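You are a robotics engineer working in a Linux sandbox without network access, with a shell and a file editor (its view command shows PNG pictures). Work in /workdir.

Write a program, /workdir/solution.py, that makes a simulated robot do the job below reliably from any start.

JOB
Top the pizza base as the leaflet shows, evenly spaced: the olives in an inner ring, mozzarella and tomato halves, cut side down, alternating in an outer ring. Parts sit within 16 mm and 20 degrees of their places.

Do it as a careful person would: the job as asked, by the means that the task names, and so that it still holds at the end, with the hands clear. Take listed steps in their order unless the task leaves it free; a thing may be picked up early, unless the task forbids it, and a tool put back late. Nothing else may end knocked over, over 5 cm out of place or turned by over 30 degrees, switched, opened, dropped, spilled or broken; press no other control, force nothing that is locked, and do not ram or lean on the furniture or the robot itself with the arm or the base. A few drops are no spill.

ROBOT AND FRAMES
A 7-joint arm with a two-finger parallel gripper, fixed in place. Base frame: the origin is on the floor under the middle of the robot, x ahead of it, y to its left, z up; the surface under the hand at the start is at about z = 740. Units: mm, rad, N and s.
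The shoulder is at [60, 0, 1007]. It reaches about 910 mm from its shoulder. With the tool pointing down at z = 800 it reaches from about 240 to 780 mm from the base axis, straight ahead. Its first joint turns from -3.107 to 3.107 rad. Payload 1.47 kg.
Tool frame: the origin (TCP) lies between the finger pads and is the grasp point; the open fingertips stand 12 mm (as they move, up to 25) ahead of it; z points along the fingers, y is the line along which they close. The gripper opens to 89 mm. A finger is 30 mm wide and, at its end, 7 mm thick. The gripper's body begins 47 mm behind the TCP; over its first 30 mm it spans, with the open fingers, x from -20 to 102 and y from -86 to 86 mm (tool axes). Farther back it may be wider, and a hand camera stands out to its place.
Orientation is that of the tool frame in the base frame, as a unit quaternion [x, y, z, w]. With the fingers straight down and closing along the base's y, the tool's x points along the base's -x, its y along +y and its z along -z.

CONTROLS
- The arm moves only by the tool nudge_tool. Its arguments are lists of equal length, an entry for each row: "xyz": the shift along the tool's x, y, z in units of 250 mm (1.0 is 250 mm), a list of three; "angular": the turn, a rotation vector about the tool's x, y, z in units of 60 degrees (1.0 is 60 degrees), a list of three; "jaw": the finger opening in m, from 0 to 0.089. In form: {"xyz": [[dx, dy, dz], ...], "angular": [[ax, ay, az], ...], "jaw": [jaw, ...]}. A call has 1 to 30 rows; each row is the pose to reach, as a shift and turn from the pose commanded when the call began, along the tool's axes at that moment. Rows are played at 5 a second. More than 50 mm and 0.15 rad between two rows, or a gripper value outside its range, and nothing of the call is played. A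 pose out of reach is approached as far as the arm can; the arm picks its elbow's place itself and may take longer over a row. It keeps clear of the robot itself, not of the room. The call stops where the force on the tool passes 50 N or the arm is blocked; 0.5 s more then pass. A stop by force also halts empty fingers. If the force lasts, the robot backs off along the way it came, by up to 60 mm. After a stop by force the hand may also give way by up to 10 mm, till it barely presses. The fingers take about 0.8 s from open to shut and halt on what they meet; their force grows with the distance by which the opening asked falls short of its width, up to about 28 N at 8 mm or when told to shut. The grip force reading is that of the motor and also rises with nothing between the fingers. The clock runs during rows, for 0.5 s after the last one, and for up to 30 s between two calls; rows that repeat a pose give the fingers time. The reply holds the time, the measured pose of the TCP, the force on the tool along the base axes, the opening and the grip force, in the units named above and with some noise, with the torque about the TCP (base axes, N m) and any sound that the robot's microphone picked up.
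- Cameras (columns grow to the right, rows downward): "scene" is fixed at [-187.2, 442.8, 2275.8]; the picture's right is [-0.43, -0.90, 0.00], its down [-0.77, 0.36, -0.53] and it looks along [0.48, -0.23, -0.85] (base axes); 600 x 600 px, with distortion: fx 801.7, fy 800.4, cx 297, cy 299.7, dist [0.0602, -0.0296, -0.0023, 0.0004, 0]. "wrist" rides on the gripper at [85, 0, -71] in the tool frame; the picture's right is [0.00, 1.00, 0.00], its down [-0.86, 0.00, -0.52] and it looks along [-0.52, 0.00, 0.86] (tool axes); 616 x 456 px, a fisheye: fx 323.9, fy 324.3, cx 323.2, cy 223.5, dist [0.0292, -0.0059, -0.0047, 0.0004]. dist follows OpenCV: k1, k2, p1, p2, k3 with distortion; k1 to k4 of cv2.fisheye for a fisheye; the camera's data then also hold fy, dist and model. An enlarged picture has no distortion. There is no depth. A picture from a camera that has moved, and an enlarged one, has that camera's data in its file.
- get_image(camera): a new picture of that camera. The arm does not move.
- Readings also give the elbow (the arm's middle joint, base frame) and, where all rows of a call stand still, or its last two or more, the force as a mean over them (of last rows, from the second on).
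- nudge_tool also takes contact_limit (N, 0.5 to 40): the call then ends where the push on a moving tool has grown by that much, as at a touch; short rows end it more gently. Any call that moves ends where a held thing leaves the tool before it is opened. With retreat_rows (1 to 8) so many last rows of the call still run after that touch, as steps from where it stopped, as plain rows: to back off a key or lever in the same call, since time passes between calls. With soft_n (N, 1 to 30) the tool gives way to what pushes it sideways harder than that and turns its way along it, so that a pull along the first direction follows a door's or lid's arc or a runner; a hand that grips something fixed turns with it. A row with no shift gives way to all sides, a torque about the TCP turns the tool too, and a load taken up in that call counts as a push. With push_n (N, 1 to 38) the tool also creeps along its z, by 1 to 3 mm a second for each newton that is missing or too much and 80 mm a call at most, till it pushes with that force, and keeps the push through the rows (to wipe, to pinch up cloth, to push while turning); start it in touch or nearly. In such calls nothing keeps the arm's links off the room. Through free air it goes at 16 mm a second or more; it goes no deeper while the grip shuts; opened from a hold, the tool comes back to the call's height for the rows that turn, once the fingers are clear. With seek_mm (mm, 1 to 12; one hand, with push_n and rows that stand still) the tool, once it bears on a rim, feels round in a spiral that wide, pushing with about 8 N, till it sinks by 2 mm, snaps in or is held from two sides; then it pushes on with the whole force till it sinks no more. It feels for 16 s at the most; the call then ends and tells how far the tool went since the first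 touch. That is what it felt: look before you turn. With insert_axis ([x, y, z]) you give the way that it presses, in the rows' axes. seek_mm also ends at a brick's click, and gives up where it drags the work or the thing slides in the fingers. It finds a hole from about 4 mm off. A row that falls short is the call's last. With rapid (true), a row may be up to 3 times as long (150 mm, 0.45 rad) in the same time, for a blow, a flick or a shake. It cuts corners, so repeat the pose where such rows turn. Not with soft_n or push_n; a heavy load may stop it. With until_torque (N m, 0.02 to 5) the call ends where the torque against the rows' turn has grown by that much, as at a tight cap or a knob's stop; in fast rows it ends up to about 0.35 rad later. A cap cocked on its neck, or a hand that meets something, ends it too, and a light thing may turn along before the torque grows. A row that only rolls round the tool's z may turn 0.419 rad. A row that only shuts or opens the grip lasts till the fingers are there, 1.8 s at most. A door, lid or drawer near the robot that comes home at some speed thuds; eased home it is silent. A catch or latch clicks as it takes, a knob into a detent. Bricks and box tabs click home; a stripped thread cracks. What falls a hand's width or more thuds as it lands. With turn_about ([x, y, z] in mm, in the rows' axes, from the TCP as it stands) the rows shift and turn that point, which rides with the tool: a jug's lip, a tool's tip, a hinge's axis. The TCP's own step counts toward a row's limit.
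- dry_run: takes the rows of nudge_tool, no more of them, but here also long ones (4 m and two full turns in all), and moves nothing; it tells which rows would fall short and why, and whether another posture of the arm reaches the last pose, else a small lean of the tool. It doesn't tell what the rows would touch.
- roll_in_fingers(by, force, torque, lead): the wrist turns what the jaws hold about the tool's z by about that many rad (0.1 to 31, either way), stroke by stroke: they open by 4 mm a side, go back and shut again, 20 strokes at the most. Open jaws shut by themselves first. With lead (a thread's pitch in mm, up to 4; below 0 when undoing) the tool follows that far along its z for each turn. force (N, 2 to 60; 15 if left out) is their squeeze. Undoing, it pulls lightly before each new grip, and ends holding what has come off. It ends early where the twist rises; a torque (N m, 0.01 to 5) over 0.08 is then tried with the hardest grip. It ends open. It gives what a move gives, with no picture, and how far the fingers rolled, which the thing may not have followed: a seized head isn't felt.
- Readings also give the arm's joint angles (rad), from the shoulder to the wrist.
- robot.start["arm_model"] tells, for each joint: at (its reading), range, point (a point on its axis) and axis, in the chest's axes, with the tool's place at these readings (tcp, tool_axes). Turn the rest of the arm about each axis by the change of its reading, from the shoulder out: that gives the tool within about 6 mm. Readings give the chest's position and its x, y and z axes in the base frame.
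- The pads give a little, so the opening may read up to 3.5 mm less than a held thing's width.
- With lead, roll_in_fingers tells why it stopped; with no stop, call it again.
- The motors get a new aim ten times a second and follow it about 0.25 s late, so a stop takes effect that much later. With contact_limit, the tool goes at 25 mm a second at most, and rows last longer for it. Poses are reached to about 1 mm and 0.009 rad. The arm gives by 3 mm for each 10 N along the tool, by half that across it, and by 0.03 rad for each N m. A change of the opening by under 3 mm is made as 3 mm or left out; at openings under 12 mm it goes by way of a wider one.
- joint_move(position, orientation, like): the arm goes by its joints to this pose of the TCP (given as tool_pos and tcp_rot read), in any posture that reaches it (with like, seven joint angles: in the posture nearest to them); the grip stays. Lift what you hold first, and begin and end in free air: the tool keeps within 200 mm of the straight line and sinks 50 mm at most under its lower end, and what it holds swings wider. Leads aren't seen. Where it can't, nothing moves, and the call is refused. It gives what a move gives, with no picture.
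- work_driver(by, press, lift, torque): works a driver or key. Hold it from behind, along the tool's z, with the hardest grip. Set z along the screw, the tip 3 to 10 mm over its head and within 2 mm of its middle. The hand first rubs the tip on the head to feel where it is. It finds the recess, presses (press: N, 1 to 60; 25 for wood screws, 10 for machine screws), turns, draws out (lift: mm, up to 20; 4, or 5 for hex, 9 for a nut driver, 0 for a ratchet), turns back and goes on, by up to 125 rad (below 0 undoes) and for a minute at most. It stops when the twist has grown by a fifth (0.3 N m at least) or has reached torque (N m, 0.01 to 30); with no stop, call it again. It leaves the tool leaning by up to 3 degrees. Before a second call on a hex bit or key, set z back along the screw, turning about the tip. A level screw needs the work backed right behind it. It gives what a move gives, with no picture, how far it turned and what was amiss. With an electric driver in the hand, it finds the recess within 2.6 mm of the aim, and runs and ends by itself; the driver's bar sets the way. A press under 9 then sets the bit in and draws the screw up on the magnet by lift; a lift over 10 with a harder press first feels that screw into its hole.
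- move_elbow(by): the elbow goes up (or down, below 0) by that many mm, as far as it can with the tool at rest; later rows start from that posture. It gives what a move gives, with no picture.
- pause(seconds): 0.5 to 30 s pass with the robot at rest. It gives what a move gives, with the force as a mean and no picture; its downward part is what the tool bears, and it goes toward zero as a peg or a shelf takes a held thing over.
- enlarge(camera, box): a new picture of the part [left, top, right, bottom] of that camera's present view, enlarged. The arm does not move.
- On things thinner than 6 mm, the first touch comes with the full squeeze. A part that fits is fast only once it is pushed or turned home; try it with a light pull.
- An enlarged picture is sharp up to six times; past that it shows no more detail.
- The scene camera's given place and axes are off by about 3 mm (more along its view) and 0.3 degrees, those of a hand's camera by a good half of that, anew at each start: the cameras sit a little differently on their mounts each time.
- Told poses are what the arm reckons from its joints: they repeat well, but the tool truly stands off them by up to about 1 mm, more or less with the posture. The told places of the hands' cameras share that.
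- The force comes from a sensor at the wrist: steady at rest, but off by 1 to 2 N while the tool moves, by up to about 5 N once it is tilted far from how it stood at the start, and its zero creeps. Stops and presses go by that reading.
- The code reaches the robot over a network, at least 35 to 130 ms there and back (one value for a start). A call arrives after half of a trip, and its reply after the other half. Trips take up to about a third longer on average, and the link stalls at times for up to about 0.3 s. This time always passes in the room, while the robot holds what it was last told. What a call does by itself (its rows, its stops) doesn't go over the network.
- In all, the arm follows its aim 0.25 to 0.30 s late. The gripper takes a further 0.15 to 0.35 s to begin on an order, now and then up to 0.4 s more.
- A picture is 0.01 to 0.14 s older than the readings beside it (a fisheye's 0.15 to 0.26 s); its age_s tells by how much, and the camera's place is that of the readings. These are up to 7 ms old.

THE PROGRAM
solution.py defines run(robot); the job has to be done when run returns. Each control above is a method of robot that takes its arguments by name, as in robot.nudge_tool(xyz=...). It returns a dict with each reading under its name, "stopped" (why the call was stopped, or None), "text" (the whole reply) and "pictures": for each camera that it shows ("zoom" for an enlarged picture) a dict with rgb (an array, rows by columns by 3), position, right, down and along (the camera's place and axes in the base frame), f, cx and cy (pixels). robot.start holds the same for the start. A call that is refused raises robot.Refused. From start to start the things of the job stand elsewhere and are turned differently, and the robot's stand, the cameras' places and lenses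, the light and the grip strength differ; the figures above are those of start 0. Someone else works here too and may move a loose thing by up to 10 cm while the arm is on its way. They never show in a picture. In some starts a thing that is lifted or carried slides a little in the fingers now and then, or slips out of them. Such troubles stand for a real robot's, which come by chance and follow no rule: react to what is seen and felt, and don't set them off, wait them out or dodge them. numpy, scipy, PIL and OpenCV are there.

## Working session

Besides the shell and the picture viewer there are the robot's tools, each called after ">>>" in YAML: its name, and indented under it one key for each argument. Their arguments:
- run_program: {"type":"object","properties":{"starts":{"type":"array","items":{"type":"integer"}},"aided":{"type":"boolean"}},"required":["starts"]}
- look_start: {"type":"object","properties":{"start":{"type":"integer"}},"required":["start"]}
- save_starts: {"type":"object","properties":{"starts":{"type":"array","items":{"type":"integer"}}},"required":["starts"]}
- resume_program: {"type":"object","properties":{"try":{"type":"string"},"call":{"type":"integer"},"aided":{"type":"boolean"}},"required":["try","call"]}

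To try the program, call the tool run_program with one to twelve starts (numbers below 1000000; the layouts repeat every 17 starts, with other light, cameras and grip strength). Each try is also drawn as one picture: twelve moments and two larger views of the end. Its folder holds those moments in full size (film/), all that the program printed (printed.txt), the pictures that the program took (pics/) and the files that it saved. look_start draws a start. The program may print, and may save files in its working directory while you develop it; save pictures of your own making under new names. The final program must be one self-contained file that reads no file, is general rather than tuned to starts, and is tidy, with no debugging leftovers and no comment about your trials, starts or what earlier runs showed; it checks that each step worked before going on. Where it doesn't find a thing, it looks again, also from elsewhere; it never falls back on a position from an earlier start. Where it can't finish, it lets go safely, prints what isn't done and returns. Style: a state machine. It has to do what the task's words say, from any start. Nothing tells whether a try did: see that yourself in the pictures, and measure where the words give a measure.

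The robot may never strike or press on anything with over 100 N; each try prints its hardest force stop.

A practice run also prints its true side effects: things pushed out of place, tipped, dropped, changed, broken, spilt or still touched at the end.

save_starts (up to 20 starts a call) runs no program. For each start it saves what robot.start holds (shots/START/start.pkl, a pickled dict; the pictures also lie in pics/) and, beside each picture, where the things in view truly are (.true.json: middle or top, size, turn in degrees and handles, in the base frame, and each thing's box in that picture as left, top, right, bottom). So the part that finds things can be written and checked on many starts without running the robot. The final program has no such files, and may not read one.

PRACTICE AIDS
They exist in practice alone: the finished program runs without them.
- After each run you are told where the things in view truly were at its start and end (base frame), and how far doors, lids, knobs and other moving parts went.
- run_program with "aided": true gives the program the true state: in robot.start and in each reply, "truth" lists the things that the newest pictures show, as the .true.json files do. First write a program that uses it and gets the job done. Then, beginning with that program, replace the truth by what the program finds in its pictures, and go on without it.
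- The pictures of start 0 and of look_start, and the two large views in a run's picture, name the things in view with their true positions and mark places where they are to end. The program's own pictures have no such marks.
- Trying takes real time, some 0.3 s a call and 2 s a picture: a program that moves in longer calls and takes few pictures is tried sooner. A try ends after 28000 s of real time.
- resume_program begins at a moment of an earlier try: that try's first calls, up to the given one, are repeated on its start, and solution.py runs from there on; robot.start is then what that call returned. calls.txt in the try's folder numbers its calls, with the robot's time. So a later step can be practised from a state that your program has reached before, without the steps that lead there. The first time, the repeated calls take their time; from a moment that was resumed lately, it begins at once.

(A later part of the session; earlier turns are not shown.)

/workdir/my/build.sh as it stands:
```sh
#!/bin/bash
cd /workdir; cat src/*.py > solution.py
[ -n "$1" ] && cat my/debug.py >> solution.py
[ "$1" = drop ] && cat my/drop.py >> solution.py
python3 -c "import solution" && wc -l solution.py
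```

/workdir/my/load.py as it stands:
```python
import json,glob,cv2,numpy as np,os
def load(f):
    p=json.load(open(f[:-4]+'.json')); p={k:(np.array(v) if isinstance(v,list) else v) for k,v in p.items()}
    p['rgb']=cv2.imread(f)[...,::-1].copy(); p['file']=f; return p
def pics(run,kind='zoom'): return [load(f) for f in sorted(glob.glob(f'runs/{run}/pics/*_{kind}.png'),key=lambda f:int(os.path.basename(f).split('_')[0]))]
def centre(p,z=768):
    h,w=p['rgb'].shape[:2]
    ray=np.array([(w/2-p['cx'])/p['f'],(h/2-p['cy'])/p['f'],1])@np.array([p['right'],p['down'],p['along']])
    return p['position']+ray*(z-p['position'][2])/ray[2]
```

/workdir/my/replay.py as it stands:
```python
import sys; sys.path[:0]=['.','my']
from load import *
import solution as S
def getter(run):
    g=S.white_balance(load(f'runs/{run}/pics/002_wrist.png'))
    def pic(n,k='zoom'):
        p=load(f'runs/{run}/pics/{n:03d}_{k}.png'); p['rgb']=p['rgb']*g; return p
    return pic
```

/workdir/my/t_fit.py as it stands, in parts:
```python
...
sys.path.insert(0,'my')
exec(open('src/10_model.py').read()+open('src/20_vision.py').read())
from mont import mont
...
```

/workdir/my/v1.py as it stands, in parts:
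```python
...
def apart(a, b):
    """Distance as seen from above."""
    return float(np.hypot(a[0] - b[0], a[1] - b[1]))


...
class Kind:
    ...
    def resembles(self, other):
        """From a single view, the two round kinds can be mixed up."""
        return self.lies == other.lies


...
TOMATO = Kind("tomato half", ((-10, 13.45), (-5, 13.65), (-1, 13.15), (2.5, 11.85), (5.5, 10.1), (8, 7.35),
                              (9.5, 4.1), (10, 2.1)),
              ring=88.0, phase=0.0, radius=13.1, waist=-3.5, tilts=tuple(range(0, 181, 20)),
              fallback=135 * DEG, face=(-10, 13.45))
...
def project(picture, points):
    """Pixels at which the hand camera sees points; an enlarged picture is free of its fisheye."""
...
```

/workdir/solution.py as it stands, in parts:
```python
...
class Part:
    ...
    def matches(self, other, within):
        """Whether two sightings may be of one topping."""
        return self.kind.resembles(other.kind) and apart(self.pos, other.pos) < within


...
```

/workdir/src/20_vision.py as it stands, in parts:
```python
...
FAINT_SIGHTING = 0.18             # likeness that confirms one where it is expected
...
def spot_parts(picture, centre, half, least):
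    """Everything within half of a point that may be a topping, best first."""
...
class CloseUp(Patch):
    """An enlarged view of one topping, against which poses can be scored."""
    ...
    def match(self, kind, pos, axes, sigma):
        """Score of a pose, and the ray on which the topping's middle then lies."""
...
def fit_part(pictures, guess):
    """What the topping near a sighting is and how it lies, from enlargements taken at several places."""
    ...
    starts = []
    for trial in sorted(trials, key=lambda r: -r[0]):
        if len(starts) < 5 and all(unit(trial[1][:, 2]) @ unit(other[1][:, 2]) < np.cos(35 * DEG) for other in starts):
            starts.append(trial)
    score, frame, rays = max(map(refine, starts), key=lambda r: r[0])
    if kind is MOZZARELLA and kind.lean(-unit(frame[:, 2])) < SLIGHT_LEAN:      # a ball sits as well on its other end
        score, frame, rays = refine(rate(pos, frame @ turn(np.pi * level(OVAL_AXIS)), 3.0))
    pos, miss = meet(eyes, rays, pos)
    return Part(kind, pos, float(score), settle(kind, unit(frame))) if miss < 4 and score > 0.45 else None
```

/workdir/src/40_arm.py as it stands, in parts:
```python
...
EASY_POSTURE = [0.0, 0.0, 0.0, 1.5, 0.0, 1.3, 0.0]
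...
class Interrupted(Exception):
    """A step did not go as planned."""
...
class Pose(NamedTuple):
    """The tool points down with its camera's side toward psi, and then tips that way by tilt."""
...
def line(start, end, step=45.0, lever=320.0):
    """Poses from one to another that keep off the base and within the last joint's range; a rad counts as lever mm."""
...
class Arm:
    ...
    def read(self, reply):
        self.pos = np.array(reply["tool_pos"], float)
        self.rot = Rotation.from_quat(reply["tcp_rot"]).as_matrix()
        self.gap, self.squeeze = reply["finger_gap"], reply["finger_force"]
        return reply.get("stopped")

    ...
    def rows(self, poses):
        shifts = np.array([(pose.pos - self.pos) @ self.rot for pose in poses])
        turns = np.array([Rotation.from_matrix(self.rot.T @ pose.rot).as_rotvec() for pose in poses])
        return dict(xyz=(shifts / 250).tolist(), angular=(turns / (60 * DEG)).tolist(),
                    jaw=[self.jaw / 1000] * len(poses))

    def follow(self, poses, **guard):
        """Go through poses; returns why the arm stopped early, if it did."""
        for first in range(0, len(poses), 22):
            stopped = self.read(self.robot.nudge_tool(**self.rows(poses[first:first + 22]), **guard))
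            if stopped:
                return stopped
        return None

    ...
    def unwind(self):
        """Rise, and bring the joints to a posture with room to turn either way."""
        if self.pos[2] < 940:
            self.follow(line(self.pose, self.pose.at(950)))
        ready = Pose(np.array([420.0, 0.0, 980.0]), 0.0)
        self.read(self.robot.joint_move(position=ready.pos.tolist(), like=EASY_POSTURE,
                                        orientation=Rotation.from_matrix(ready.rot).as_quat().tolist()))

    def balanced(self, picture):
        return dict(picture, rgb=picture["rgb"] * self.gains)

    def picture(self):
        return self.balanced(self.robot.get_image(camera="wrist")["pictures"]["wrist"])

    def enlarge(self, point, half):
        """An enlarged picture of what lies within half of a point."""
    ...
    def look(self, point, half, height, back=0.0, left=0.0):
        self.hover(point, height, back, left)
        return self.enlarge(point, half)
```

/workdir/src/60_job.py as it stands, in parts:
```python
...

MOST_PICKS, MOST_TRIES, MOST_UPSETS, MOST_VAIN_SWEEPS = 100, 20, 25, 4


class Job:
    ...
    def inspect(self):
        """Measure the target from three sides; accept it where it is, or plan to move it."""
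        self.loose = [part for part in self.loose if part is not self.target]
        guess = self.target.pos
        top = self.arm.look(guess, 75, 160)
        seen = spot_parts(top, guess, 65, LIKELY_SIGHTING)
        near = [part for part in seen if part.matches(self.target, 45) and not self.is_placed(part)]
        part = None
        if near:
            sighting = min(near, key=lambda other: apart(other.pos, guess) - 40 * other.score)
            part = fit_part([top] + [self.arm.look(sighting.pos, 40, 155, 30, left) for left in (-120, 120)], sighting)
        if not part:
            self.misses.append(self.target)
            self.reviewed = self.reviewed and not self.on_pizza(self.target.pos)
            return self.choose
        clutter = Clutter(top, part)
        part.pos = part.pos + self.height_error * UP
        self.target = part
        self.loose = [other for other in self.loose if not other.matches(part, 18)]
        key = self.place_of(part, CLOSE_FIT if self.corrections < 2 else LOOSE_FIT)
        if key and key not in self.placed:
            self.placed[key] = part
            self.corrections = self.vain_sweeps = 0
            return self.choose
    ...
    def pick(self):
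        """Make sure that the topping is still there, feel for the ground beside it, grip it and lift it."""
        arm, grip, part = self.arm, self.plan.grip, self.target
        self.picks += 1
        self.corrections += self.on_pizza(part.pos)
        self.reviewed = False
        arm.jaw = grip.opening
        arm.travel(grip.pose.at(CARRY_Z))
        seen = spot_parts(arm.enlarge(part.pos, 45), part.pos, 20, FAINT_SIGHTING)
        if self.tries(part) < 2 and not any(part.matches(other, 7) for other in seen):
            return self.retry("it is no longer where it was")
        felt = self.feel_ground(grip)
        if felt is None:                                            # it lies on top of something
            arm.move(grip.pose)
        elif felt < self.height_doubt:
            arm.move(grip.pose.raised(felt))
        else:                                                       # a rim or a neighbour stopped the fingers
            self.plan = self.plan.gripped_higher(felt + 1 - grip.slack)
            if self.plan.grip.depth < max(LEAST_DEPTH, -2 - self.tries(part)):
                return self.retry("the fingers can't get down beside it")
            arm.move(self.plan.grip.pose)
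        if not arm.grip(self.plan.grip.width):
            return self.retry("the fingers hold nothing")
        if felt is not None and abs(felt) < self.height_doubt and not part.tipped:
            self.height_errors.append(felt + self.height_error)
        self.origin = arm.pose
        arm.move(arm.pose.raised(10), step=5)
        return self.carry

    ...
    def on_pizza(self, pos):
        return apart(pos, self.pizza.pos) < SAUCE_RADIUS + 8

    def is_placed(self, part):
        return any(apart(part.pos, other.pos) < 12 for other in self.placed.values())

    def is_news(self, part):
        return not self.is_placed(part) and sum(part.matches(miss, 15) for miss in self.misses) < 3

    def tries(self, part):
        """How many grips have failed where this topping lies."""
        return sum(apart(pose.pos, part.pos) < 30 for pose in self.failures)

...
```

```bash
cd /workdir; cat > my/t_pre2.py <<'E'
import sys,pickle; sys.path[:0]=['.','my']
from replay import *
from multiprocessing import Pool
cv2.setNumThreads(1)
R=[r for r in pickle.load(open('my/pre.pkl','rb')) if r[2]]
K={k.name:k for k in S.STEPS}; G={}
def one(r):
    (run,ns,c,pre),_,(name,pos,axes,sc)=r
    if run not in G: G[run]=getter(run)
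    p=G[run](pre); kind=K[name]; out=[]
    for d in ((0,0),(14,0),(0,-14),(-14,14),(20,20)):
        at=pos+(*d,0)
        v=S.CloseUp(p,at)
        a=v.match(kind,at,1.015*axes,3.0)[0]; b=v.match(kind,at,1.015*axes,1.2)[0]
        seen=S.spot_parts(p,at,20,0.05); old=max([q.score for q in seen if q.kind.resembles(kind) and S.apart(q.pos,at)<7],default=0)
        out.append((a,b,old))
    return run,pre,name,out
if __name__=='__main__':
    O=Pool(2).map(one,R,10); pickle.dump(O,open('my/pre2.pkl','wb'))
    A=np.array([o[3] for o in O])
    for i,n in enumerate(('s3','s1.2','old')):
        print(n,'pos pct',np.percentile(A[:,0,i],[0,.5,1,2,5,50]).round(2),'neg pct',np.percentile(A[:,1:,i],[50,90,95,99,100]).round(2))
    for o in sorted(O,key=lambda o:o[3][0][1])[:14]: print(o[:3],np.round(o[3][0],2))
    print()
    for o in sorted(O,key=lambda o:o[3][0][2])[:14]: print(o[:3],np.round(o[3][0],2))
E
time OMP_NUM_THREADS=1 python3 my/t_pre2.py
python3 - <<'E'
import cv2,numpy as np
fs=[f'/workdir/runs/028_start201/pics/{n}_zoom.png' for n in (226,228,230,432,434,436)]
ims=[cv2.resize(cv2.imread(f),(300,300)) for f in fs]
cv2.imwrite('/workdir/my/m0.png',np.vstack([np.hstack(ims[:3]),np.hstack(ims[3:])]))
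E
```

```text
s3 pos pct [0.04 0.49 0.62 0.66 0.71 0.94] neg pct [0.07 0.19 0.23 0.3  0.77]
s1.2 pos pct [0.03 0.29 0.35 0.42 0.52 0.74] neg pct [0.05 0.14 0.16 0.2  0.57]
old pos pct [0.   0.   0.   0.05 0.23 0.54] neg pct [0.   0.   0.06 0.12 0.69]
('029_start209', 349, 'mozzarella ball') [0.04 0.03 0.  ]
('029_start206', 597, 'tomato half') [0.09 0.05 0.  ]
('029_start207', 289, 'mozzarella ball') [0.47 0.26 0.27]
('028_start205', 549, 'tomato half') [0.53 0.34 0.5 ]
('029_start209', 623, 'tomato half') [0.63 0.34 0.  ]
('027_start138', 936, 'tomato half') [0.6  0.36 0.  ]
('028_start205', 171, 'olive') [0.69 0.36 0.67]
('021_start128', 41, 'olive') [0.67 0.41 0.75]
('027_start138', 1039, 'tomato half') [0.73 0.41 0.  ]
('021_start128', 553, 'tomato half') [0.68 0.42 0.51]
('028_start205', 42, 'olive') [0.69 0.42 0.73]
('027_start138', 1171, 'tomato half') [0.69 0.42 0.6 ]
('027_start138', 289, 'mozzarella ball') [0.64 0.44 0.24]
('028_start204', 233, 'mozzarella ball') [0.67 0.46 0.2 ]

('021_start121', 615, 'tomato half') [1.21 0.99 0.  ]
('021_start128', 525, 'tomato half') [1.06 0.73 0.  ]
('027_start138', 936, 'tomato half') [0.6  0.36 0.  ]
('027_start138', 1039, 'tomato half') [0.73 0.41 0.  ]
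('028_start201', 327, 'mozzarella ball') [0.77 0.62 0.  ]
('028_start201', 397, 'mozzarella ball') [0.85 0.72 0.  ]
('029_start206', 574, 'tomato half') [1.07 0.72 0.  ]
('029_start206', 597, 'tomato half') [0.09 0.05 0.  ]
('029_start209', 349, 'mozzarella ball') [0.04 0.03 0.  ]
('029_start209', 623, 'tomato half') [0.63 0.34 0.  ]
('029_start207', 247, 'mozzarella ball') [0.73 0.56 0.16]
('029_start211', 234, 'mozzarella ball') [0.66 0.53 0.16]
('029_start207', 234, 'mozzarella ball') [0.76 0.62 0.17]
('029_start211', 363, 'mozzarella ball') [0.67 0.55 0.18]
real	1m57.345s
user	3m44.571s
sys	0m5.514s
```

View /workdir/my/m0.png

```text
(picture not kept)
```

```bash
cd /workdir; python3 - <<'E'
import sys,pickle; sys.path[:0]=['.','my']
from replay import *
import v1
R=pickle.load(open('my/pre.pkl','rb')); ims=[]
for run,pre in (('029_start206',597),('029_start206',574),('029_start209',623),('021_start121',615),('021_start128',525)):
    (r,ns,c,_),sc,(name,pos,axes,s)=[x for x in R if x[0][0]==run and x[0][3]==pre][0]
    pic=getter(run); p=pic(pre)
    print(run,ns,pre,name,pos.round(1),round(s,2),'lean',round(np.degrees(np.arccos(axes[2,2]))))
    for M in (v1,S): print('   ',M.__name__,[(q.kind.name,q.pos.round().tolist(),round(q.score,2)) for q in M.spot_parts(p,pos,20,0.18)])
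    im=cv2.imread(p['file']); px=S.project(p,pos+S.TOMATO.points@axes.T)
    cv2.polylines(im,[cv2.convexHull(px.astype(np.int32))],True,(0,0,255),1); ims.append(cv2.resize(im,(300,300)))
    if pre==597: first=[cv2.resize(cv2.imread(pic(n)['file']),(300,300)) for n in ns]
cv2.imwrite('my/m0.png',np.vstack([np.hstack(ims),np.hstack(first+[ims[0]*0]*2)]))
E
cat > my/t_ghost.py <<'E'
import sys,pickle; sys.path[:0]=['.','my']
from replay import *
import v1
from multiprocessing import Pool
cv2.setNumThreads(1)
def one(run):
    pic=getter(run); out=[]
    for f in sorted(glob.glob(f'runs/{run}/pics/*_zoom.json')):
        q=json.load(open(f))
        if q['position'][2]<1040: continue
        n=int(os.path.basename(f).split('_')[0]); p=pic(n); c=centre(p,772)
        review=q['position'][2]>1072
        a,b=(M.spot_parts(p,c,110 if review else 135,0.18 if review else 0.3) for M in (v1,S))
        new=[x for x in b if not any(S.apart(x.pos,y.pos)<6 and x.kind.name==y.kind.name for y in a)]
        lost=[x for x in a if not any(S.apart(x.pos,y.pos)<6 and x.kind.name==y.kind.name for y in b)]
        if new or lost: out.append((run,n,review,[(x.kind.name[:3],x.pos[:2].round().tolist(),round(x.score,2)) for x in new],[(x.kind.name[:3],x.pos[:2].round().tolist(),round(x.score,2)) for x in lost]))
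    return out
if __name__=='__main__':
    for o in Pool(2).map(one,[os.path.basename(d) for d in sorted(glob.glob('runs/02[89]_*'))]):
        for x in o: print(*x)
E
time OMP_NUM_THREADS=1 python3 my/t_ghost.py
```

```text
029_start206 (589, 591, 593) 597 tomato half [366.1   8.  744.7] 1.04 lean 135
    v1 [('tomato half', [365.0, -5.0, 745.0], 0.52)]
    solution [('tomato half', [365.0, -5.0, 745.0], 0.52)]
029_start206 (566, 568, 570) 574 tomato half [411.  145.6 744.4] 1.01 lean 180
    v1 [('tomato half', [400.0, 145.0, 744.0], 0.6)]
    solution [('tomato half', [400.0, 145.0, 744.0], 0.6)]
029_start209 (615, 617, 619) 623 tomato half [410.  267.7 747. ] 0.92 lean 137
    v1 [('tomato half', [421.0, 268.0, 747.0], 0.54)]
    solution [('tomato half', [421.0, 268.0, 747.0], 0.54)]
021_start121 (607, 609, 612) 615 tomato half [409.8 146.  748.4] 0.92 lean 180
    v1 [('tomato half', [402.0, 146.0, 748.0], 0.63)]
    solution [('tomato half', [402.0, 146.0, 748.0], 0.63)]
021_start128 (518, 520, 522) 525 tomato half [366.8  12.5 751.7] 0.91 lean 0
    v1 [('tomato half', [372.0, 7.0, 752.0], 0.7)]
    solution [('tomato half', [372.0, 7.0, 752.0], 0.7)]
028_start201 223 True [('oli', [620.0, -30.0], 0.19)] []
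028_start203 31 True [] [('oli', [794.0, -102.0], 0.26)]
028_start204 30 True [('oli', [783.0, 33.0], 0.19)] []
029_start206 30 True [('oli', [743.0, -53.0], 0.19)] []
029_start210 271 False [('oli', [764.0, -296.0], 0.43), ('oli', [763.0, -271.0], 0.43), ('oli', [763.0, -252.0], 0.41)] [('oli', [763.0, -262.0], 0.43), ('oli', [764.0, -305.0], 0.41)]
real	3m39.002s
user	6m48.563s
sys	0m1.404s
```

View /workdir/my/m0.png

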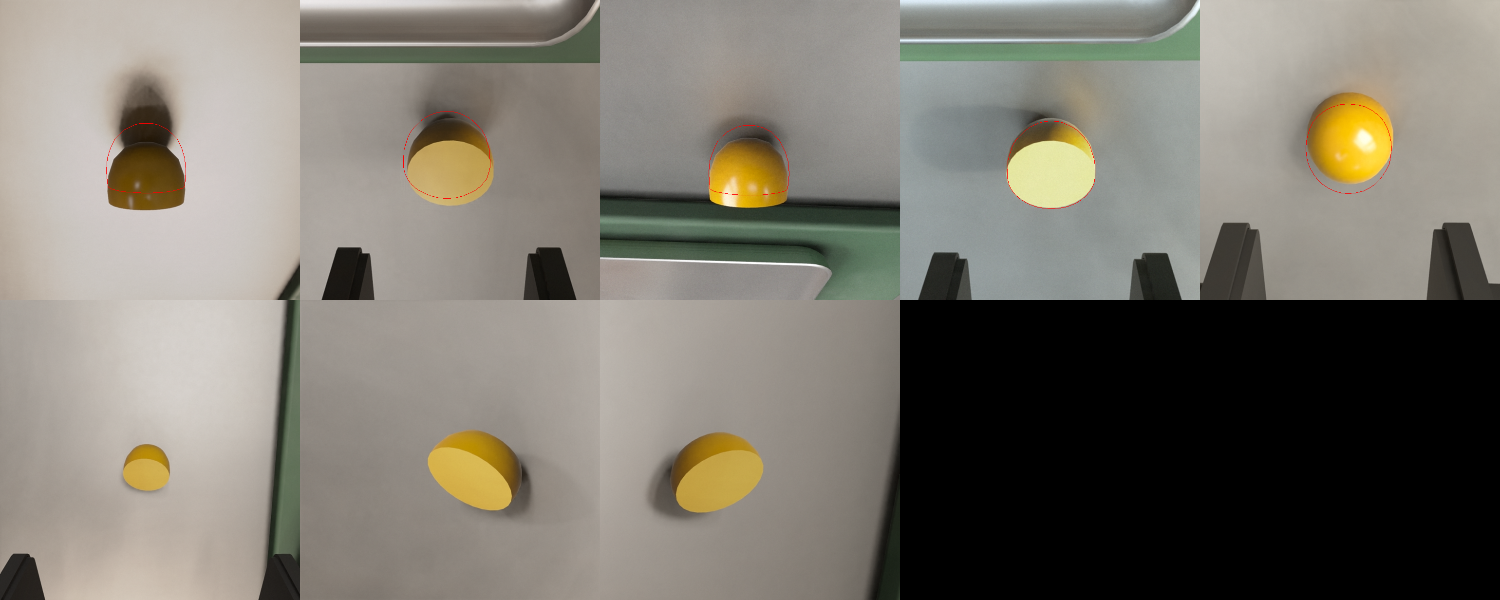

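```bash
cd /workdir; python3 - <<'E'
def sub(f,a,b):
    s=open(f).read(); assert s.count(a)==1,(f,a,s.count(a)); open(f,'w').write(s.replace(a,b))
f='src/20_vision.py'
s=open(f).read()
assert s.rstrip().endswith('score > 0.45 else None')
open(f,'w').write(s.rstrip()+'''


def unmoved(picture, part):
    """Whether a measured topping's outline is seen where it should be."""
    return CloseUp(picture, part.pos).match(part.kind, part.pos, part.axes, 3.0)[0] > 0.35
'''+s[len(s.rstrip())+1:])
f='src/60_job.py'
sub(f,'''        seen = spot_parts(arm.enlarge(part.pos, 45), part.pos, 20, FAINT_SIGHTING)
        if self.tries(part) < 2 and not any(part.matches(other, 7) for other in seen):
''','''        if self.tries(part) < 2 and not unmoved(arm.enlarge(part.pos, 45), part):
''')
sub(f,'''        top = self.arm.look(guess, 75, 160)
''','''        height, back, left = CLOSE_VIEWS[self.doubts(self.target) % len(CLOSE_VIEWS)]
        top = self.arm.look(guess, 75, height)
''')
sub(f,'''            part = fit_part([top] + [self.arm.look(sighting.pos, 40, 155, 30, left) for left in (-120, 120)], sighting)
        if not part:
            self.misses.append(self.target)
            self.reviewed = self.reviewed and not self.on_pizza(self.target.pos)
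            return self.choose
''','''            sides = [self.arm.look(sighting.pos, 40, height - 5, back, way * left) for way in (-1, 1)]
            part = fit_part([top, *sides], sighting)
        if not part:                                                # nothing goes onto a pizza that is in doubt
            self.misses.append(self.target)
            return self.review if self.on_pizza(guess) else self.choose
''')
sub(f,'''        return not self.is_placed(part) and sum(part.matches(miss, 15) for miss in self.misses) < 3
''','''        return not self.is_placed(part) and self.doubts(part) < len(CLOSE_VIEWS)

    def doubts(self, part):
        """How many looks at this spot have come to nothing."""
        return sum(part.matches(miss, 15) for miss in self.misses)
''')
sub(f,'''MOST_PICKS, MOST_TRIES, MOST_UPSETS, MOST_VAIN_SWEEPS = 100, 20, 25, 4
''','''MOST_PICKS, MOST_TRIES, MOST_UPSETS, MOST_VAIN_SWEEPS = 100, 20, 25, 4
CLOSE_VIEWS = ((160, 30, 120), (185, 70, 120), (160, 5, 95))        # camera's height, and its offsets for side views
''')
f='src/40_arm.py'
sub(f,'''        ready = Pose(np.array([420.0, 0.0, 980.0]), 0.0)
        self.read(self.robot.joint_move(position=ready.pos.tolist(), like=EASY_POSTURE,
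                                        orientation=Rotation.from_matrix(ready.rot).as_quat().tolist()))
''','''        ready = Pose(np.array([420.0, 0.0, 980.0]), 0.0)
        for _ in range(3):
            try:
                self.read(self.robot.joint_move(position=ready.pos.tolist(), like=EASY_POSTURE,
                                                orientation=Rotation.from_matrix(ready.rot).as_quat().tolist()))
                return
            except self.robot.Refused:                              # there may be a way from a little farther on
                self.follow(line(self.pose, ready)[:3])
        raise Interrupted("the arm found no way to an easy posture")
''')
E
my/build.sh; awk 'length>120' solution.py; grep -n "def unmoved" -B4 -A8 solution.py
python3 - <<'E'
import sys,pickle; sys.path[:0]=['/workdir','/workdir/my']
from replay import *
T=pickle.load(open('my/trip.pkl','rb')); rows=[]
for run in ('028_start203','029_start208'):
    W=[int(os.path.basename(f).split('_')[0]) for f in glob.glob(f'runs/{run}/pics/*_wrist.png')]
    L=[t for t in T if t[0]==run]
    for a,b in zip(L,L[1:]):
        if a[3] and b[1][0]-a[3]<14 and not any(a[3]<w<b[1][0] for w in W):
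            print(a,b)
            rows.append(np.hstack([cv2.resize(cv2.imread(f'runs/{run}/pics/{n:03d}_zoom.png'),(300,300)) for n in (a[1][0],a[1][1],a[3],b[1][0],b[1][1])]))
cv2.imwrite('my/m0.png',np.vstack(rows[:4]))
E
```

```text
1327 solution.py
450-    pos, miss = meet(eyes, rays, pos)
451-    return Part(kind, pos, float(score), settle(kind, unit(frame))) if miss < 4 and score > 0.45 else None
452-
453-
454:def unmoved(picture, part):
455-    """Whether a measured topping's outline is seen where it should be."""
456-    return CloseUp(picture, part.pos).match(part.kind, part.pos, part.axes, 3.0)[0] > 0.35
457-
458-
459-# ---------------------------------------------------------------- the pizza and its board
460-
461-@dataclass
462-class Pizza:
('028_start203', (283, 285, 287), array([770.19649484, 103.63730048, 770.        ]), 291) ('028_start203', (300, 302, 304), array([713.1933782 , 225.46404561, 770.        ]), 309)
('029_start208', (460, 462, 464), array([482.39099405, 197.89516913, 770.        ]), 468) ('029_start208', (473, 475, 477), array([441.65511455, 264.09731812, 770.        ]), 482)
```

View /workdir/my/m0.png

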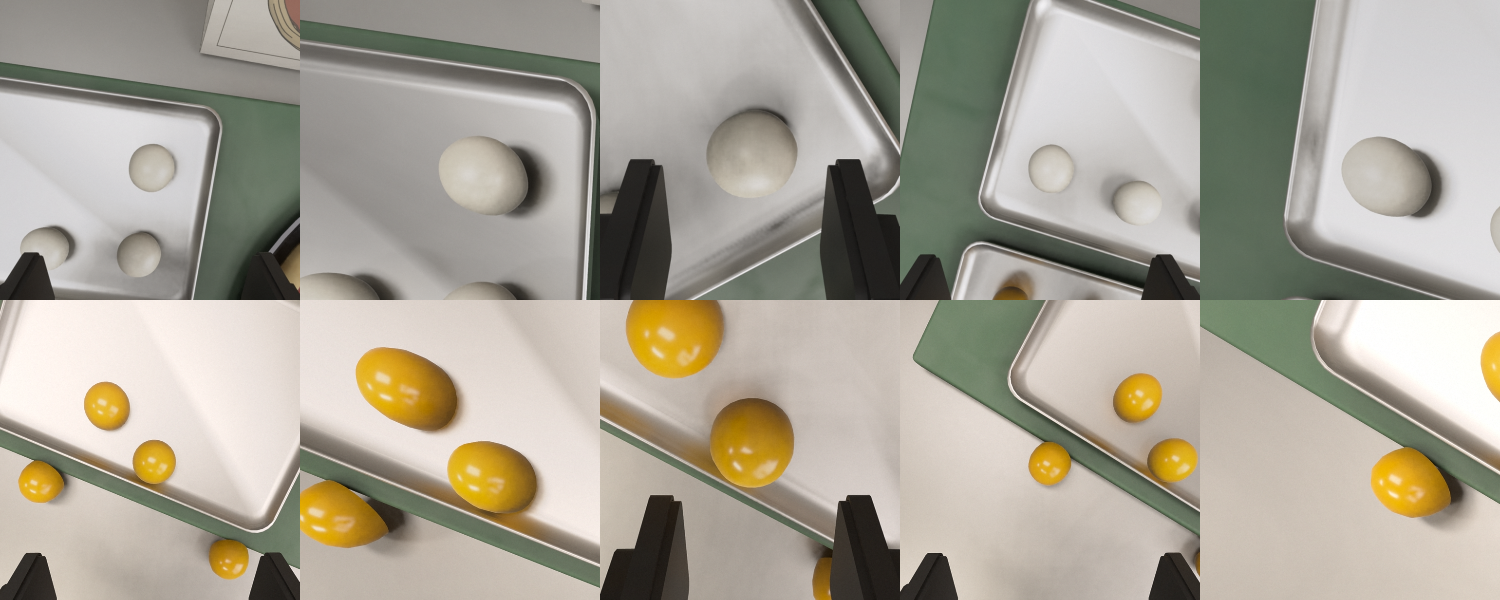

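```bash
cd /workdir; md5sum solution.py; cp solution.py my/final_v2.py; python3 - <<'E'
import sys,pickle; sys.path[:0]=['/workdir','/workdir/my']
from replay import *
for (run,ns,c,pre),sc,p in pickle.load(open('my/pre.pkl','rb')):
    if run=='028_start203' and p and 'mozz' in p[0]: print(ns,pre,p[1].round(1))
print([(s,s%17) for s in (212,213,214,215,216,217)])
E
```

```text
1295705b94356b20037443cb5ef9fc1b  solution.py
(224, 227, 229) 233 [760.4 220.2 770. ]
(254, 256, 258) 262 [763.5 160.4 769.8]
(283, 285, 287) 291 [760.9 102.2 769.8]
(300, 302, 304) 309 [704.2 221.8 768.9]
(329, 331, 333) 337 [704.3 102.9 770.2]
(358, 360, 362) 366 [700.1 163.1 769.6]
(386, 388, 390) 394 [774.2 130.4 769.3]
[(212, 8), (213, 9), (214, 10), (215, 11), (216, 12), (217, 13)]
```

>>> run_program:
  starts: [212,213,214,215,216,227]

```text
start 212: the program ran to its end; ended at 888 s after 562 calls; force stops 0; side effects: none; picture: runs/030_start212/film.png
truly, at the start (base frame, mm): pizza base middle [605.0, -20.0, 764.0], turned -90.0 degrees; black olive middle [577.0, -239.0, 767.0], turned -90.0 degrees; black olive middle [573.0, -298.0, 767.0], turned -23.0 degrees; black olive middle [577.0, -359.0, 767.0], turned 44.0 degrees; black olive middle [633.0, -241.0, 767.0], turned 111.0 degrees; black olive middle [637.0, -302.0, 767.0], turned 178.0 degrees; black olive middle [634.0, -359.0, 767.0], turned -115.0 degrees; mozzarella ball middle [655.0, 320.0, 769.0], turned -90.0 degrees; mozzarella ball middle [651.0, 262.0, 769.0], turned -23.0 degrees; mozzarella ball middle [655.0, 201.0, 769.0], turned 44.0 degrees; mozzarella ball middle [711.0, 319.0, 769.0], turned 111.0 degrees; mozzarella ball middle [715.0, 258.0, 769.0], turned 178.0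 degrees; mozzarella ball middle [711.0, 201.0, 769.0], turned -115.0 degrees; cherry tomato half middle [420.0, 282.0, 750.0], turned 25.0 degrees; cherry tomato half middle [495.0, 289.0, 768.0], turned -159.0 degrees; cherry tomato half middle [423.0, 212.0, 750.0], turned -157.0 degrees
truly, at the end (base frame, mm): pizza base middle [605.0, -20.0, 764.0], turned -90.0 degrees; black olive middle [608.0, 24.0, 774.0], turned 90.0 degrees; black olive middle [606.0, -60.0, 774.0], turned -90.0 degrees; black olive middle [640.0, 2.0, 774.0], turned 30.0 degrees; black olive middle [571.0, 2.0, 774.0], turned 150.0 degrees; black olive middle [569.0, -40.0, 774.0], turned -150.0 degrees; black olive middle [645.0, -41.0, 774.0], turned -30.0 degrees; mozzarella ball middle [649.0, 58.0, 776.0], turned -114.0 degrees; mozzarella ball middle [695.0, -17.0, 776.0], turned -2.0 degrees; mozzarella ball middle [561.0, 59.0, 776.0], turned -55.0 degrees; mozzarella ball middle [562.0, -93.0, 776.0], turned 57.0 degrees; mozzarella ball middle [648.0, -94.0, 776.0], turned 122.0 degrees; mozzarella ball middle [517.0, -17.0, 776.0], turned -173.0 degrees; cherry tomato half middle [529.0, 26.0, 775.0], turned 95.0 degrees; cherry tomato half middle [682.0, 26.0, 775.0], turned 146.0 degrees; cherry tomato half middle [682.0, -60.0, 775.0], turned -97.0 degrees
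carry: stopped in row 22: the held thing left the tool; the commanded pose is now the measured one
The pizza is topped.

start 213: the program ran to its end; ended at 1006 s after 628 calls; force stops 0; side effects: none; picture: runs/030_start213/film.png
truly, at the start (base frame, mm): pizza base middle [605.0, -70.0, 764.0], turned -90.0 degrees; black olive middle [577.0, -289.0, 767.0], turned -90.0 degrees; black olive middle [573.0, -348.0, 767.0], turned -23.0 degrees; black olive middle [577.0, -409.0, 767.0], turned 44.0 degrees; black olive middle [633.0, -291.0, 767.0], turned 111.0 degrees; black olive middle [637.0, -352.0, 767.0], turned 178.0 degrees; black olive middle [634.0, -409.0, 767.0], turned -115.0 degrees; mozzarella ball middle [655.0, 270.0, 769.0], turned -90.0 degrees; mozzarella ball middle [651.0, 212.0, 769.0], turned -23.0 degrees; mozzarella ball middle [655.0, 151.0, 769.0], turned 44.0 degrees; mozzarella ball middle [711.0, 269.0, 769.0], turned 111.0 degrees; mozzarella ball middle [715.0, 208.0, 769.0], turned 178.0 degrees; cherry tomato half middle [493.0, 204.0, 768.0], turned -71.0 degrees; cherry tomato half middle [420.0, 264.0, 752.0], turned 80.0 degrees; cherry tomato half middle [430.0, 169.0, 756.0], turned 96.0 degrees; cherry tomato half middle [555.0, 269.0, 768.0], turned 111.0 degrees
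truly, at the end (base frame, mm): pizza base middle [605.0, -70.0, 764.0], turned -90.0 degrees; black olive middle [605.0, -28.0, 774.0], turned 90.0 degrees; black olive middle [606.0, -112.0, 774.0], turned -90.0 degrees; black olive middle [641.0, -50.0, 774.0], turned 31.0 degrees; black olive middle [570.0, -49.0, 774.0], turned 150.0 degrees; black olive middle [569.0, -92.0, 774.0], turned -150.0 degrees; black olive middle [642.0, -91.0, 774.0], turned -30.0 degrees; mozzarella ball middle [561.0, -146.0, 776.0], turned -120.0 degrees; mozzarella ball middle [562.0, 6.0, 776.0], turned -57.0 degrees; mozzarella ball middle [695.0, -69.0, 776.0], turned 7.0 degrees; mozzarella ball middle [650.0, 7.0, 776.0], turned 58.0 degrees; mozzarella ball middle [650.0, -145.0, 776.0], turned 122.0 degrees; mozzarella ball middle [519.0, -70.0, 776.0], turned -172.0 degrees; cherry tomato half middle [682.0, -26.0, 775.0], turned -125.0 degrees; cherry tomato half middle [681.0, -113.0, 775.0], turned 21.0 degrees; cherry tomato half middle [530.0, -25.0, 775.0], turned 167.0 degrees
The pizza is topped.

start 214: the program ran to its end; ended at 795 s after 521 calls; force stops 0; side effects: none; picture: runs/030_start214/film.png
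truly, at the start (base frame, mm): pizza base middle [605.0, -70.0, 764.0], turned -90.0 degrees; black olive middle [577.0, -289.0, 767.0], turned -90.0 degrees; black olive middle [573.0, -348.0, 767.0], turned -23.0 degrees; black olive middle [577.0, -409.0, 767.0], turned 44.0 degrees; black olive middle [633.0, -291.0, 767.0], turned 111.0 degrees; black olive middle [637.0, -352.0, 767.0], turned 178.0 degrees; black olive middle [634.0, -409.0, 767.0], turned -115.0 degrees; mozzarella ball middle [655.0, 270.0, 769.0], turned -90.0 degrees; mozzarella ball middle [651.0, 212.0, 769.0], turned -23.0 degrees; mozzarella ball middle [655.0, 151.0, 769.0], turned 44.0 degrees; mozzarella ball middle [711.0, 269.0, 769.0], turned 111.0 degrees; mozzarella ball middle [715.0, 208.0, 769.0], turned 178.0 degrees; mozzarella ball middle [711.0, 151.0, 769.0], turned -115.0 degrees; cherry tomato half middle [476.0, 225.0, 768.0], turned 129.0 degrees; cherry tomato half middle [395.0, 196.0, 750.0], turned -42.0 degrees; cherry tomato half middle [421.0, 100.0, 750.0], turned -163.0 degrees
truly, at the end (base frame, mm): pizza base middle [605.0, -70.0, 764.0], turned -90.0 degrees; black olive middle [606.0, -112.0, 774.0], turned -90.0 degrees; black olive middle [605.0, -29.0, 774.0], turned 90.0 degrees; black olive middle [643.0, -50.0, 774.0], turned 30.0 degrees; black olive middle [568.0, -48.0, 774.0], turned 150.0 degrees; black olive middle [569.0, -92.0, 774.0], turned -149.0 degrees; black olive middle [641.0, -91.0, 774.0], turned -30.0 degrees; mozzarella ball middle [562.0, -147.0, 776.0], turned -129.0 degrees; mozzarella ball middle [562.0, 8.0, 776.0], turned -62.0 degrees; mozzarella ball middle [650.0, -146.0, 776.0], turned -56.0 degrees; mozzarella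 ball middle [650.0, 6.0, 776.0], turned 60.0 degrees; mozzarella ball middle [694.0, -70.0, 776.0], turned -177.0 degrees; mozzarella ball middle [517.0, -70.0, 776.0], turned -178.0 degrees; cherry tomato half middle [529.0, -25.0, 775.0], turned 107.0 degrees; cherry tomato half middle [528.0, -115.0, 775.0], turned -77.0 degrees; cherry tomato half middle [683.0, -26.0, 775.0], turned 133.0 degrees
The pizza is topped.

start 215: the program ran to its end; ended at 809 s after 522 calls; force stops 0; side effects: none; picture: runs/030_start215/film.png
truly, at the start (base frame, mm): pizza base middle [655.0, -20.0, 764.0], turned -90.0 degrees; black olive middle [627.0, -239.0, 767.0], turned -90.0 degrees; black olive middle [623.0, -298.0, 767.0], turned -23.0 degrees; black olive middle [627.0, -359.0, 767.0], turned 44.0 degrees; black olive middle [683.0, -241.0, 767.0], turned 111.0 degrees; black olive middle [687.0, -302.0, 767.0], turned 178.0 degrees; black olive middle [684.0, -359.0, 767.0], turned -115.0 degrees; mozzarella ball middle [705.0, 320.0, 769.0], turned -90.0 degrees; mozzarella ball middle [701.0, 262.0, 769.0], turned -23.0 degrees; mozzarella ball middle [705.0, 201.0, 769.0], turned 44.0 degrees; mozzarella ball middle [761.0, 319.0, 769.0], turned 111.0 degrees; mozzarella ball middle [765.0, 258.0, 769.0], turned 178.0 degrees; mozzarella ball middle [761.0, 201.0, 769.0], turned -115.0 degrees; cherry tomato half middle [473.0, 263.0, 750.0], turned -14.0 degrees; cherry tomato half middle [458.0, 316.0, 750.0], turned -155.0 degrees; cherry tomato half middle [451.0, 186.0, 750.0], turned 112.0 degrees
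truly, at the end (base frame, mm): pizza base middle [655.0, -20.0, 764.0], turned -90.0 degrees; black olive middle [652.0, -63.0, 774.0], turned -90.0 degrees; black olive middle [652.0, 23.0, 774.0], turned 90.0 degrees; black olive middle [690.0, 0.0, 774.0], turned 30.0 degrees; black olive middle [616.0, -1.0, 774.0], turned 150.0 degrees; black olive middle [618.0, -41.0, 774.0], turned -149.0 degrees; black olive middle [687.0, -42.0, 774.0], turned -30.0 degrees; mozzarella ball middle [610.0, -95.0, 776.0], turned -124.0 degrees; mozzarella ball middle [697.0, -98.0, 776.0], turned -58.0 degrees; mozzarella ball middle [698.0, 58.0, 776.0], turned 62.0 degrees; mozzarella ball middle [610.0, 56.0, 776.0], turned 122.0 degrees; mozzarella ball middle [743.0, -22.0, 776.0], turned 175.0 degrees; mozzarella ball middle [567.0, -23.0, 776.0], turned -176.0 degrees; cherry tomato half middle [576.0, 22.0, 775.0], turned -37.0 degrees; cherry tomato half middle [731.0, 24.0, 775.0], turned 161.0 degrees; cherry tomato half middle [576.0, -66.0, 775.0], turned 71.0 degrees
The pizza is topped.

start 216: the program ran to its end; ended at 881 s after 578 calls; force stops 0; side effects: none; picture: runs/030_start216/film.png
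truly, at the start (base frame, mm): pizza base middle [605.0, 30.0, 764.0], turned -90.0 degrees; black olive middle [577.0, -189.0, 767.0], turned -90.0 degrees; black olive middle [573.0, -248.0, 767.0], turned -23.0 degrees; black olive middle [577.0, -309.0, 767.0], turned 44.0 degrees; black olive middle [633.0, -191.0, 767.0], turned 111.0 degrees; black olive middle [637.0, -252.0, 767.0], turned 178.0 degrees; black olive middle [634.0, -309.0, 767.0], turned -115.0 degrees; mozzarella ball middle [655.0, 370.0, 769.0], turned -90.0 degrees; mozzarella ball middle [651.0, 312.0, 769.0], turned -23.0 degrees; mozzarella ball middle [655.0, 251.0, 769.0], turned 44.0 degrees; mozzarella ball middle [711.0, 369.0, 769.0], turned 111.0 degrees; mozzarella ball middle [715.0, 308.0, 769.0], turned 178.0 degrees; mozzarella ball middle [711.0, 251.0, 769.0], turned -115.0 degrees; cherry tomato half middle [499.0, 370.0, 768.0], turned -90.0 degrees; cherry tomato half middle [495.0, 312.0, 768.0], turned -23.0 degrees; cherry tomato half middle [427.0, 269.0, 750.0], turned -43.0 degrees
truly, at the end (base frame, mm): pizza base middle [605.0, 30.0, 764.0], turned -90.0 degrees; black olive middle [606.0, 72.0, 774.0], turned 90.0 degrees; black olive middle [606.0, -13.0, 774.0], turned -89.0 degrees; black olive middle [641.0, 50.0, 774.0], turned 31.0 degrees; black olive middle [569.0, 51.0, 774.0], turned 150.0 degrees; black olive middle [569.0, 9.0, 774.0], turned -150.0 degrees; black olive middle [641.0, 9.0, 774.0], turned -30.0 degrees; mozzarella ball middle [651.0, 107.0, 776.0], turned -117.0 degrees; mozzarella ball middle [649.0, -47.0, 776.0], turned -63.0 degrees; mozzarella ball middle [518.0, 30.0, 776.0], turned 7.0 degrees; mozzarella ball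 middle [561.0, 107.0, 776.0], turned 116.0 degrees; mozzarella ball middle [561.0, -46.0, 776.0], turned -122.0 degrees; mozzarella ball middle [693.0, 30.0, 776.0], turned -178.0 degrees; cherry tomato half middle [528.0, 73.0, 775.0], turned -120.0 degrees; cherry tomato half middle [682.0, 73.0, 775.0], turned -74.0 degrees; cherry tomato half middle [682.0, -14.0, 775.0], turned -82.0 degrees
The pizza is topped.

start 227: the program ran to its end; ended at 928 s after 585 calls; force stops 0; side effects: none; picture: runs/030_start227/film.png
truly, at the start (base frame, mm): pizza base middle [605.0, -120.0, 764.0], turned -90.0 degrees; black olive middle [577.0, -339.0, 767.0], turned -90.0 degrees; black olive middle [573.0, -398.0, 767.0], turned -23.0 degrees; black olive middle [577.0, -459.0, 767.0], turned 44.0 degrees; black olive middle [633.0, -341.0, 767.0], turned 111.0 degrees; black olive middle [637.0, -402.0, 767.0], turned 178.0 degrees; black olive middle [634.0, -459.0, 767.0], turned -115.0 degrees; mozzarella ball middle [655.0, 220.0, 769.0], turned -90.0 degrees; mozzarella ball middle [651.0, 162.0, 769.0], turned -23.0 degrees; mozzarella ball middle [655.0, 101.0, 769.0], turned 44.0 degrees; mozzarella ball middle [711.0, 219.0, 769.0], turned 111.0 degrees; mozzarella ball middle [715.0, 158.0, 769.0], turned 178.0 degrees; mozzarella ball middle [711.0, 101.0, 769.0], turned -115.0 degrees; cherry tomato half middle [499.0, 220.0, 768.0], turned -90.0 degrees; cherry tomato half middle [429.0, 216.0, 756.0], turned -147.0 degrees; cherry tomato half middle [399.0, 102.0, 750.0], turned 73.0 degrees
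truly, at the end (base frame, mm): pizza base middle [605.0, -120.0, 764.0], turned -90.0 degrees; black olive middle [643.0, -101.0, 774.0], turned 30.0 degrees; black olive middle [641.0, -141.0, 774.0], turned -30.0 degrees; black olive middle [607.0, -80.0, 774.0], turned 90.0 degrees; black olive middle [570.0, -100.0, 774.0], turned 150.0 degrees; black olive middle [568.0, -144.0, 774.0], turned -151.0 degrees; black olive middle [605.0, -164.0, 774.0], turned -90.0 degrees; mozzarella ball middle [563.0, -198.0, 776.0], turned -123.0 degrees; mozzarella ball middle [562.0, -44.0, 776.0], turned -63.0 degrees; mozzarella ball middle [518.0, -122.0, 776.0], turned -2.0 degrees; mozzarella ball middle [653.0, -198.0, 776.0], turned 116.0 degrees; mozzarella ball middle [695.0, -121.0, 776.0], turned 180.0 degrees; mozzarella ball middle [651.0, -46.0, 776.0], turned -124.0 degrees; cherry tomato half middle [605.0, -208.0, 775.0], turned -136.0 degrees; cherry tomato half middle [530.0, -164.0, 775.0], turned -72.0 degrees; cherry tomato half middle [684.0, -77.0, 775.0], turned 36.0 degrees
olive: the fingers hold nothing
The pizza is topped.
```

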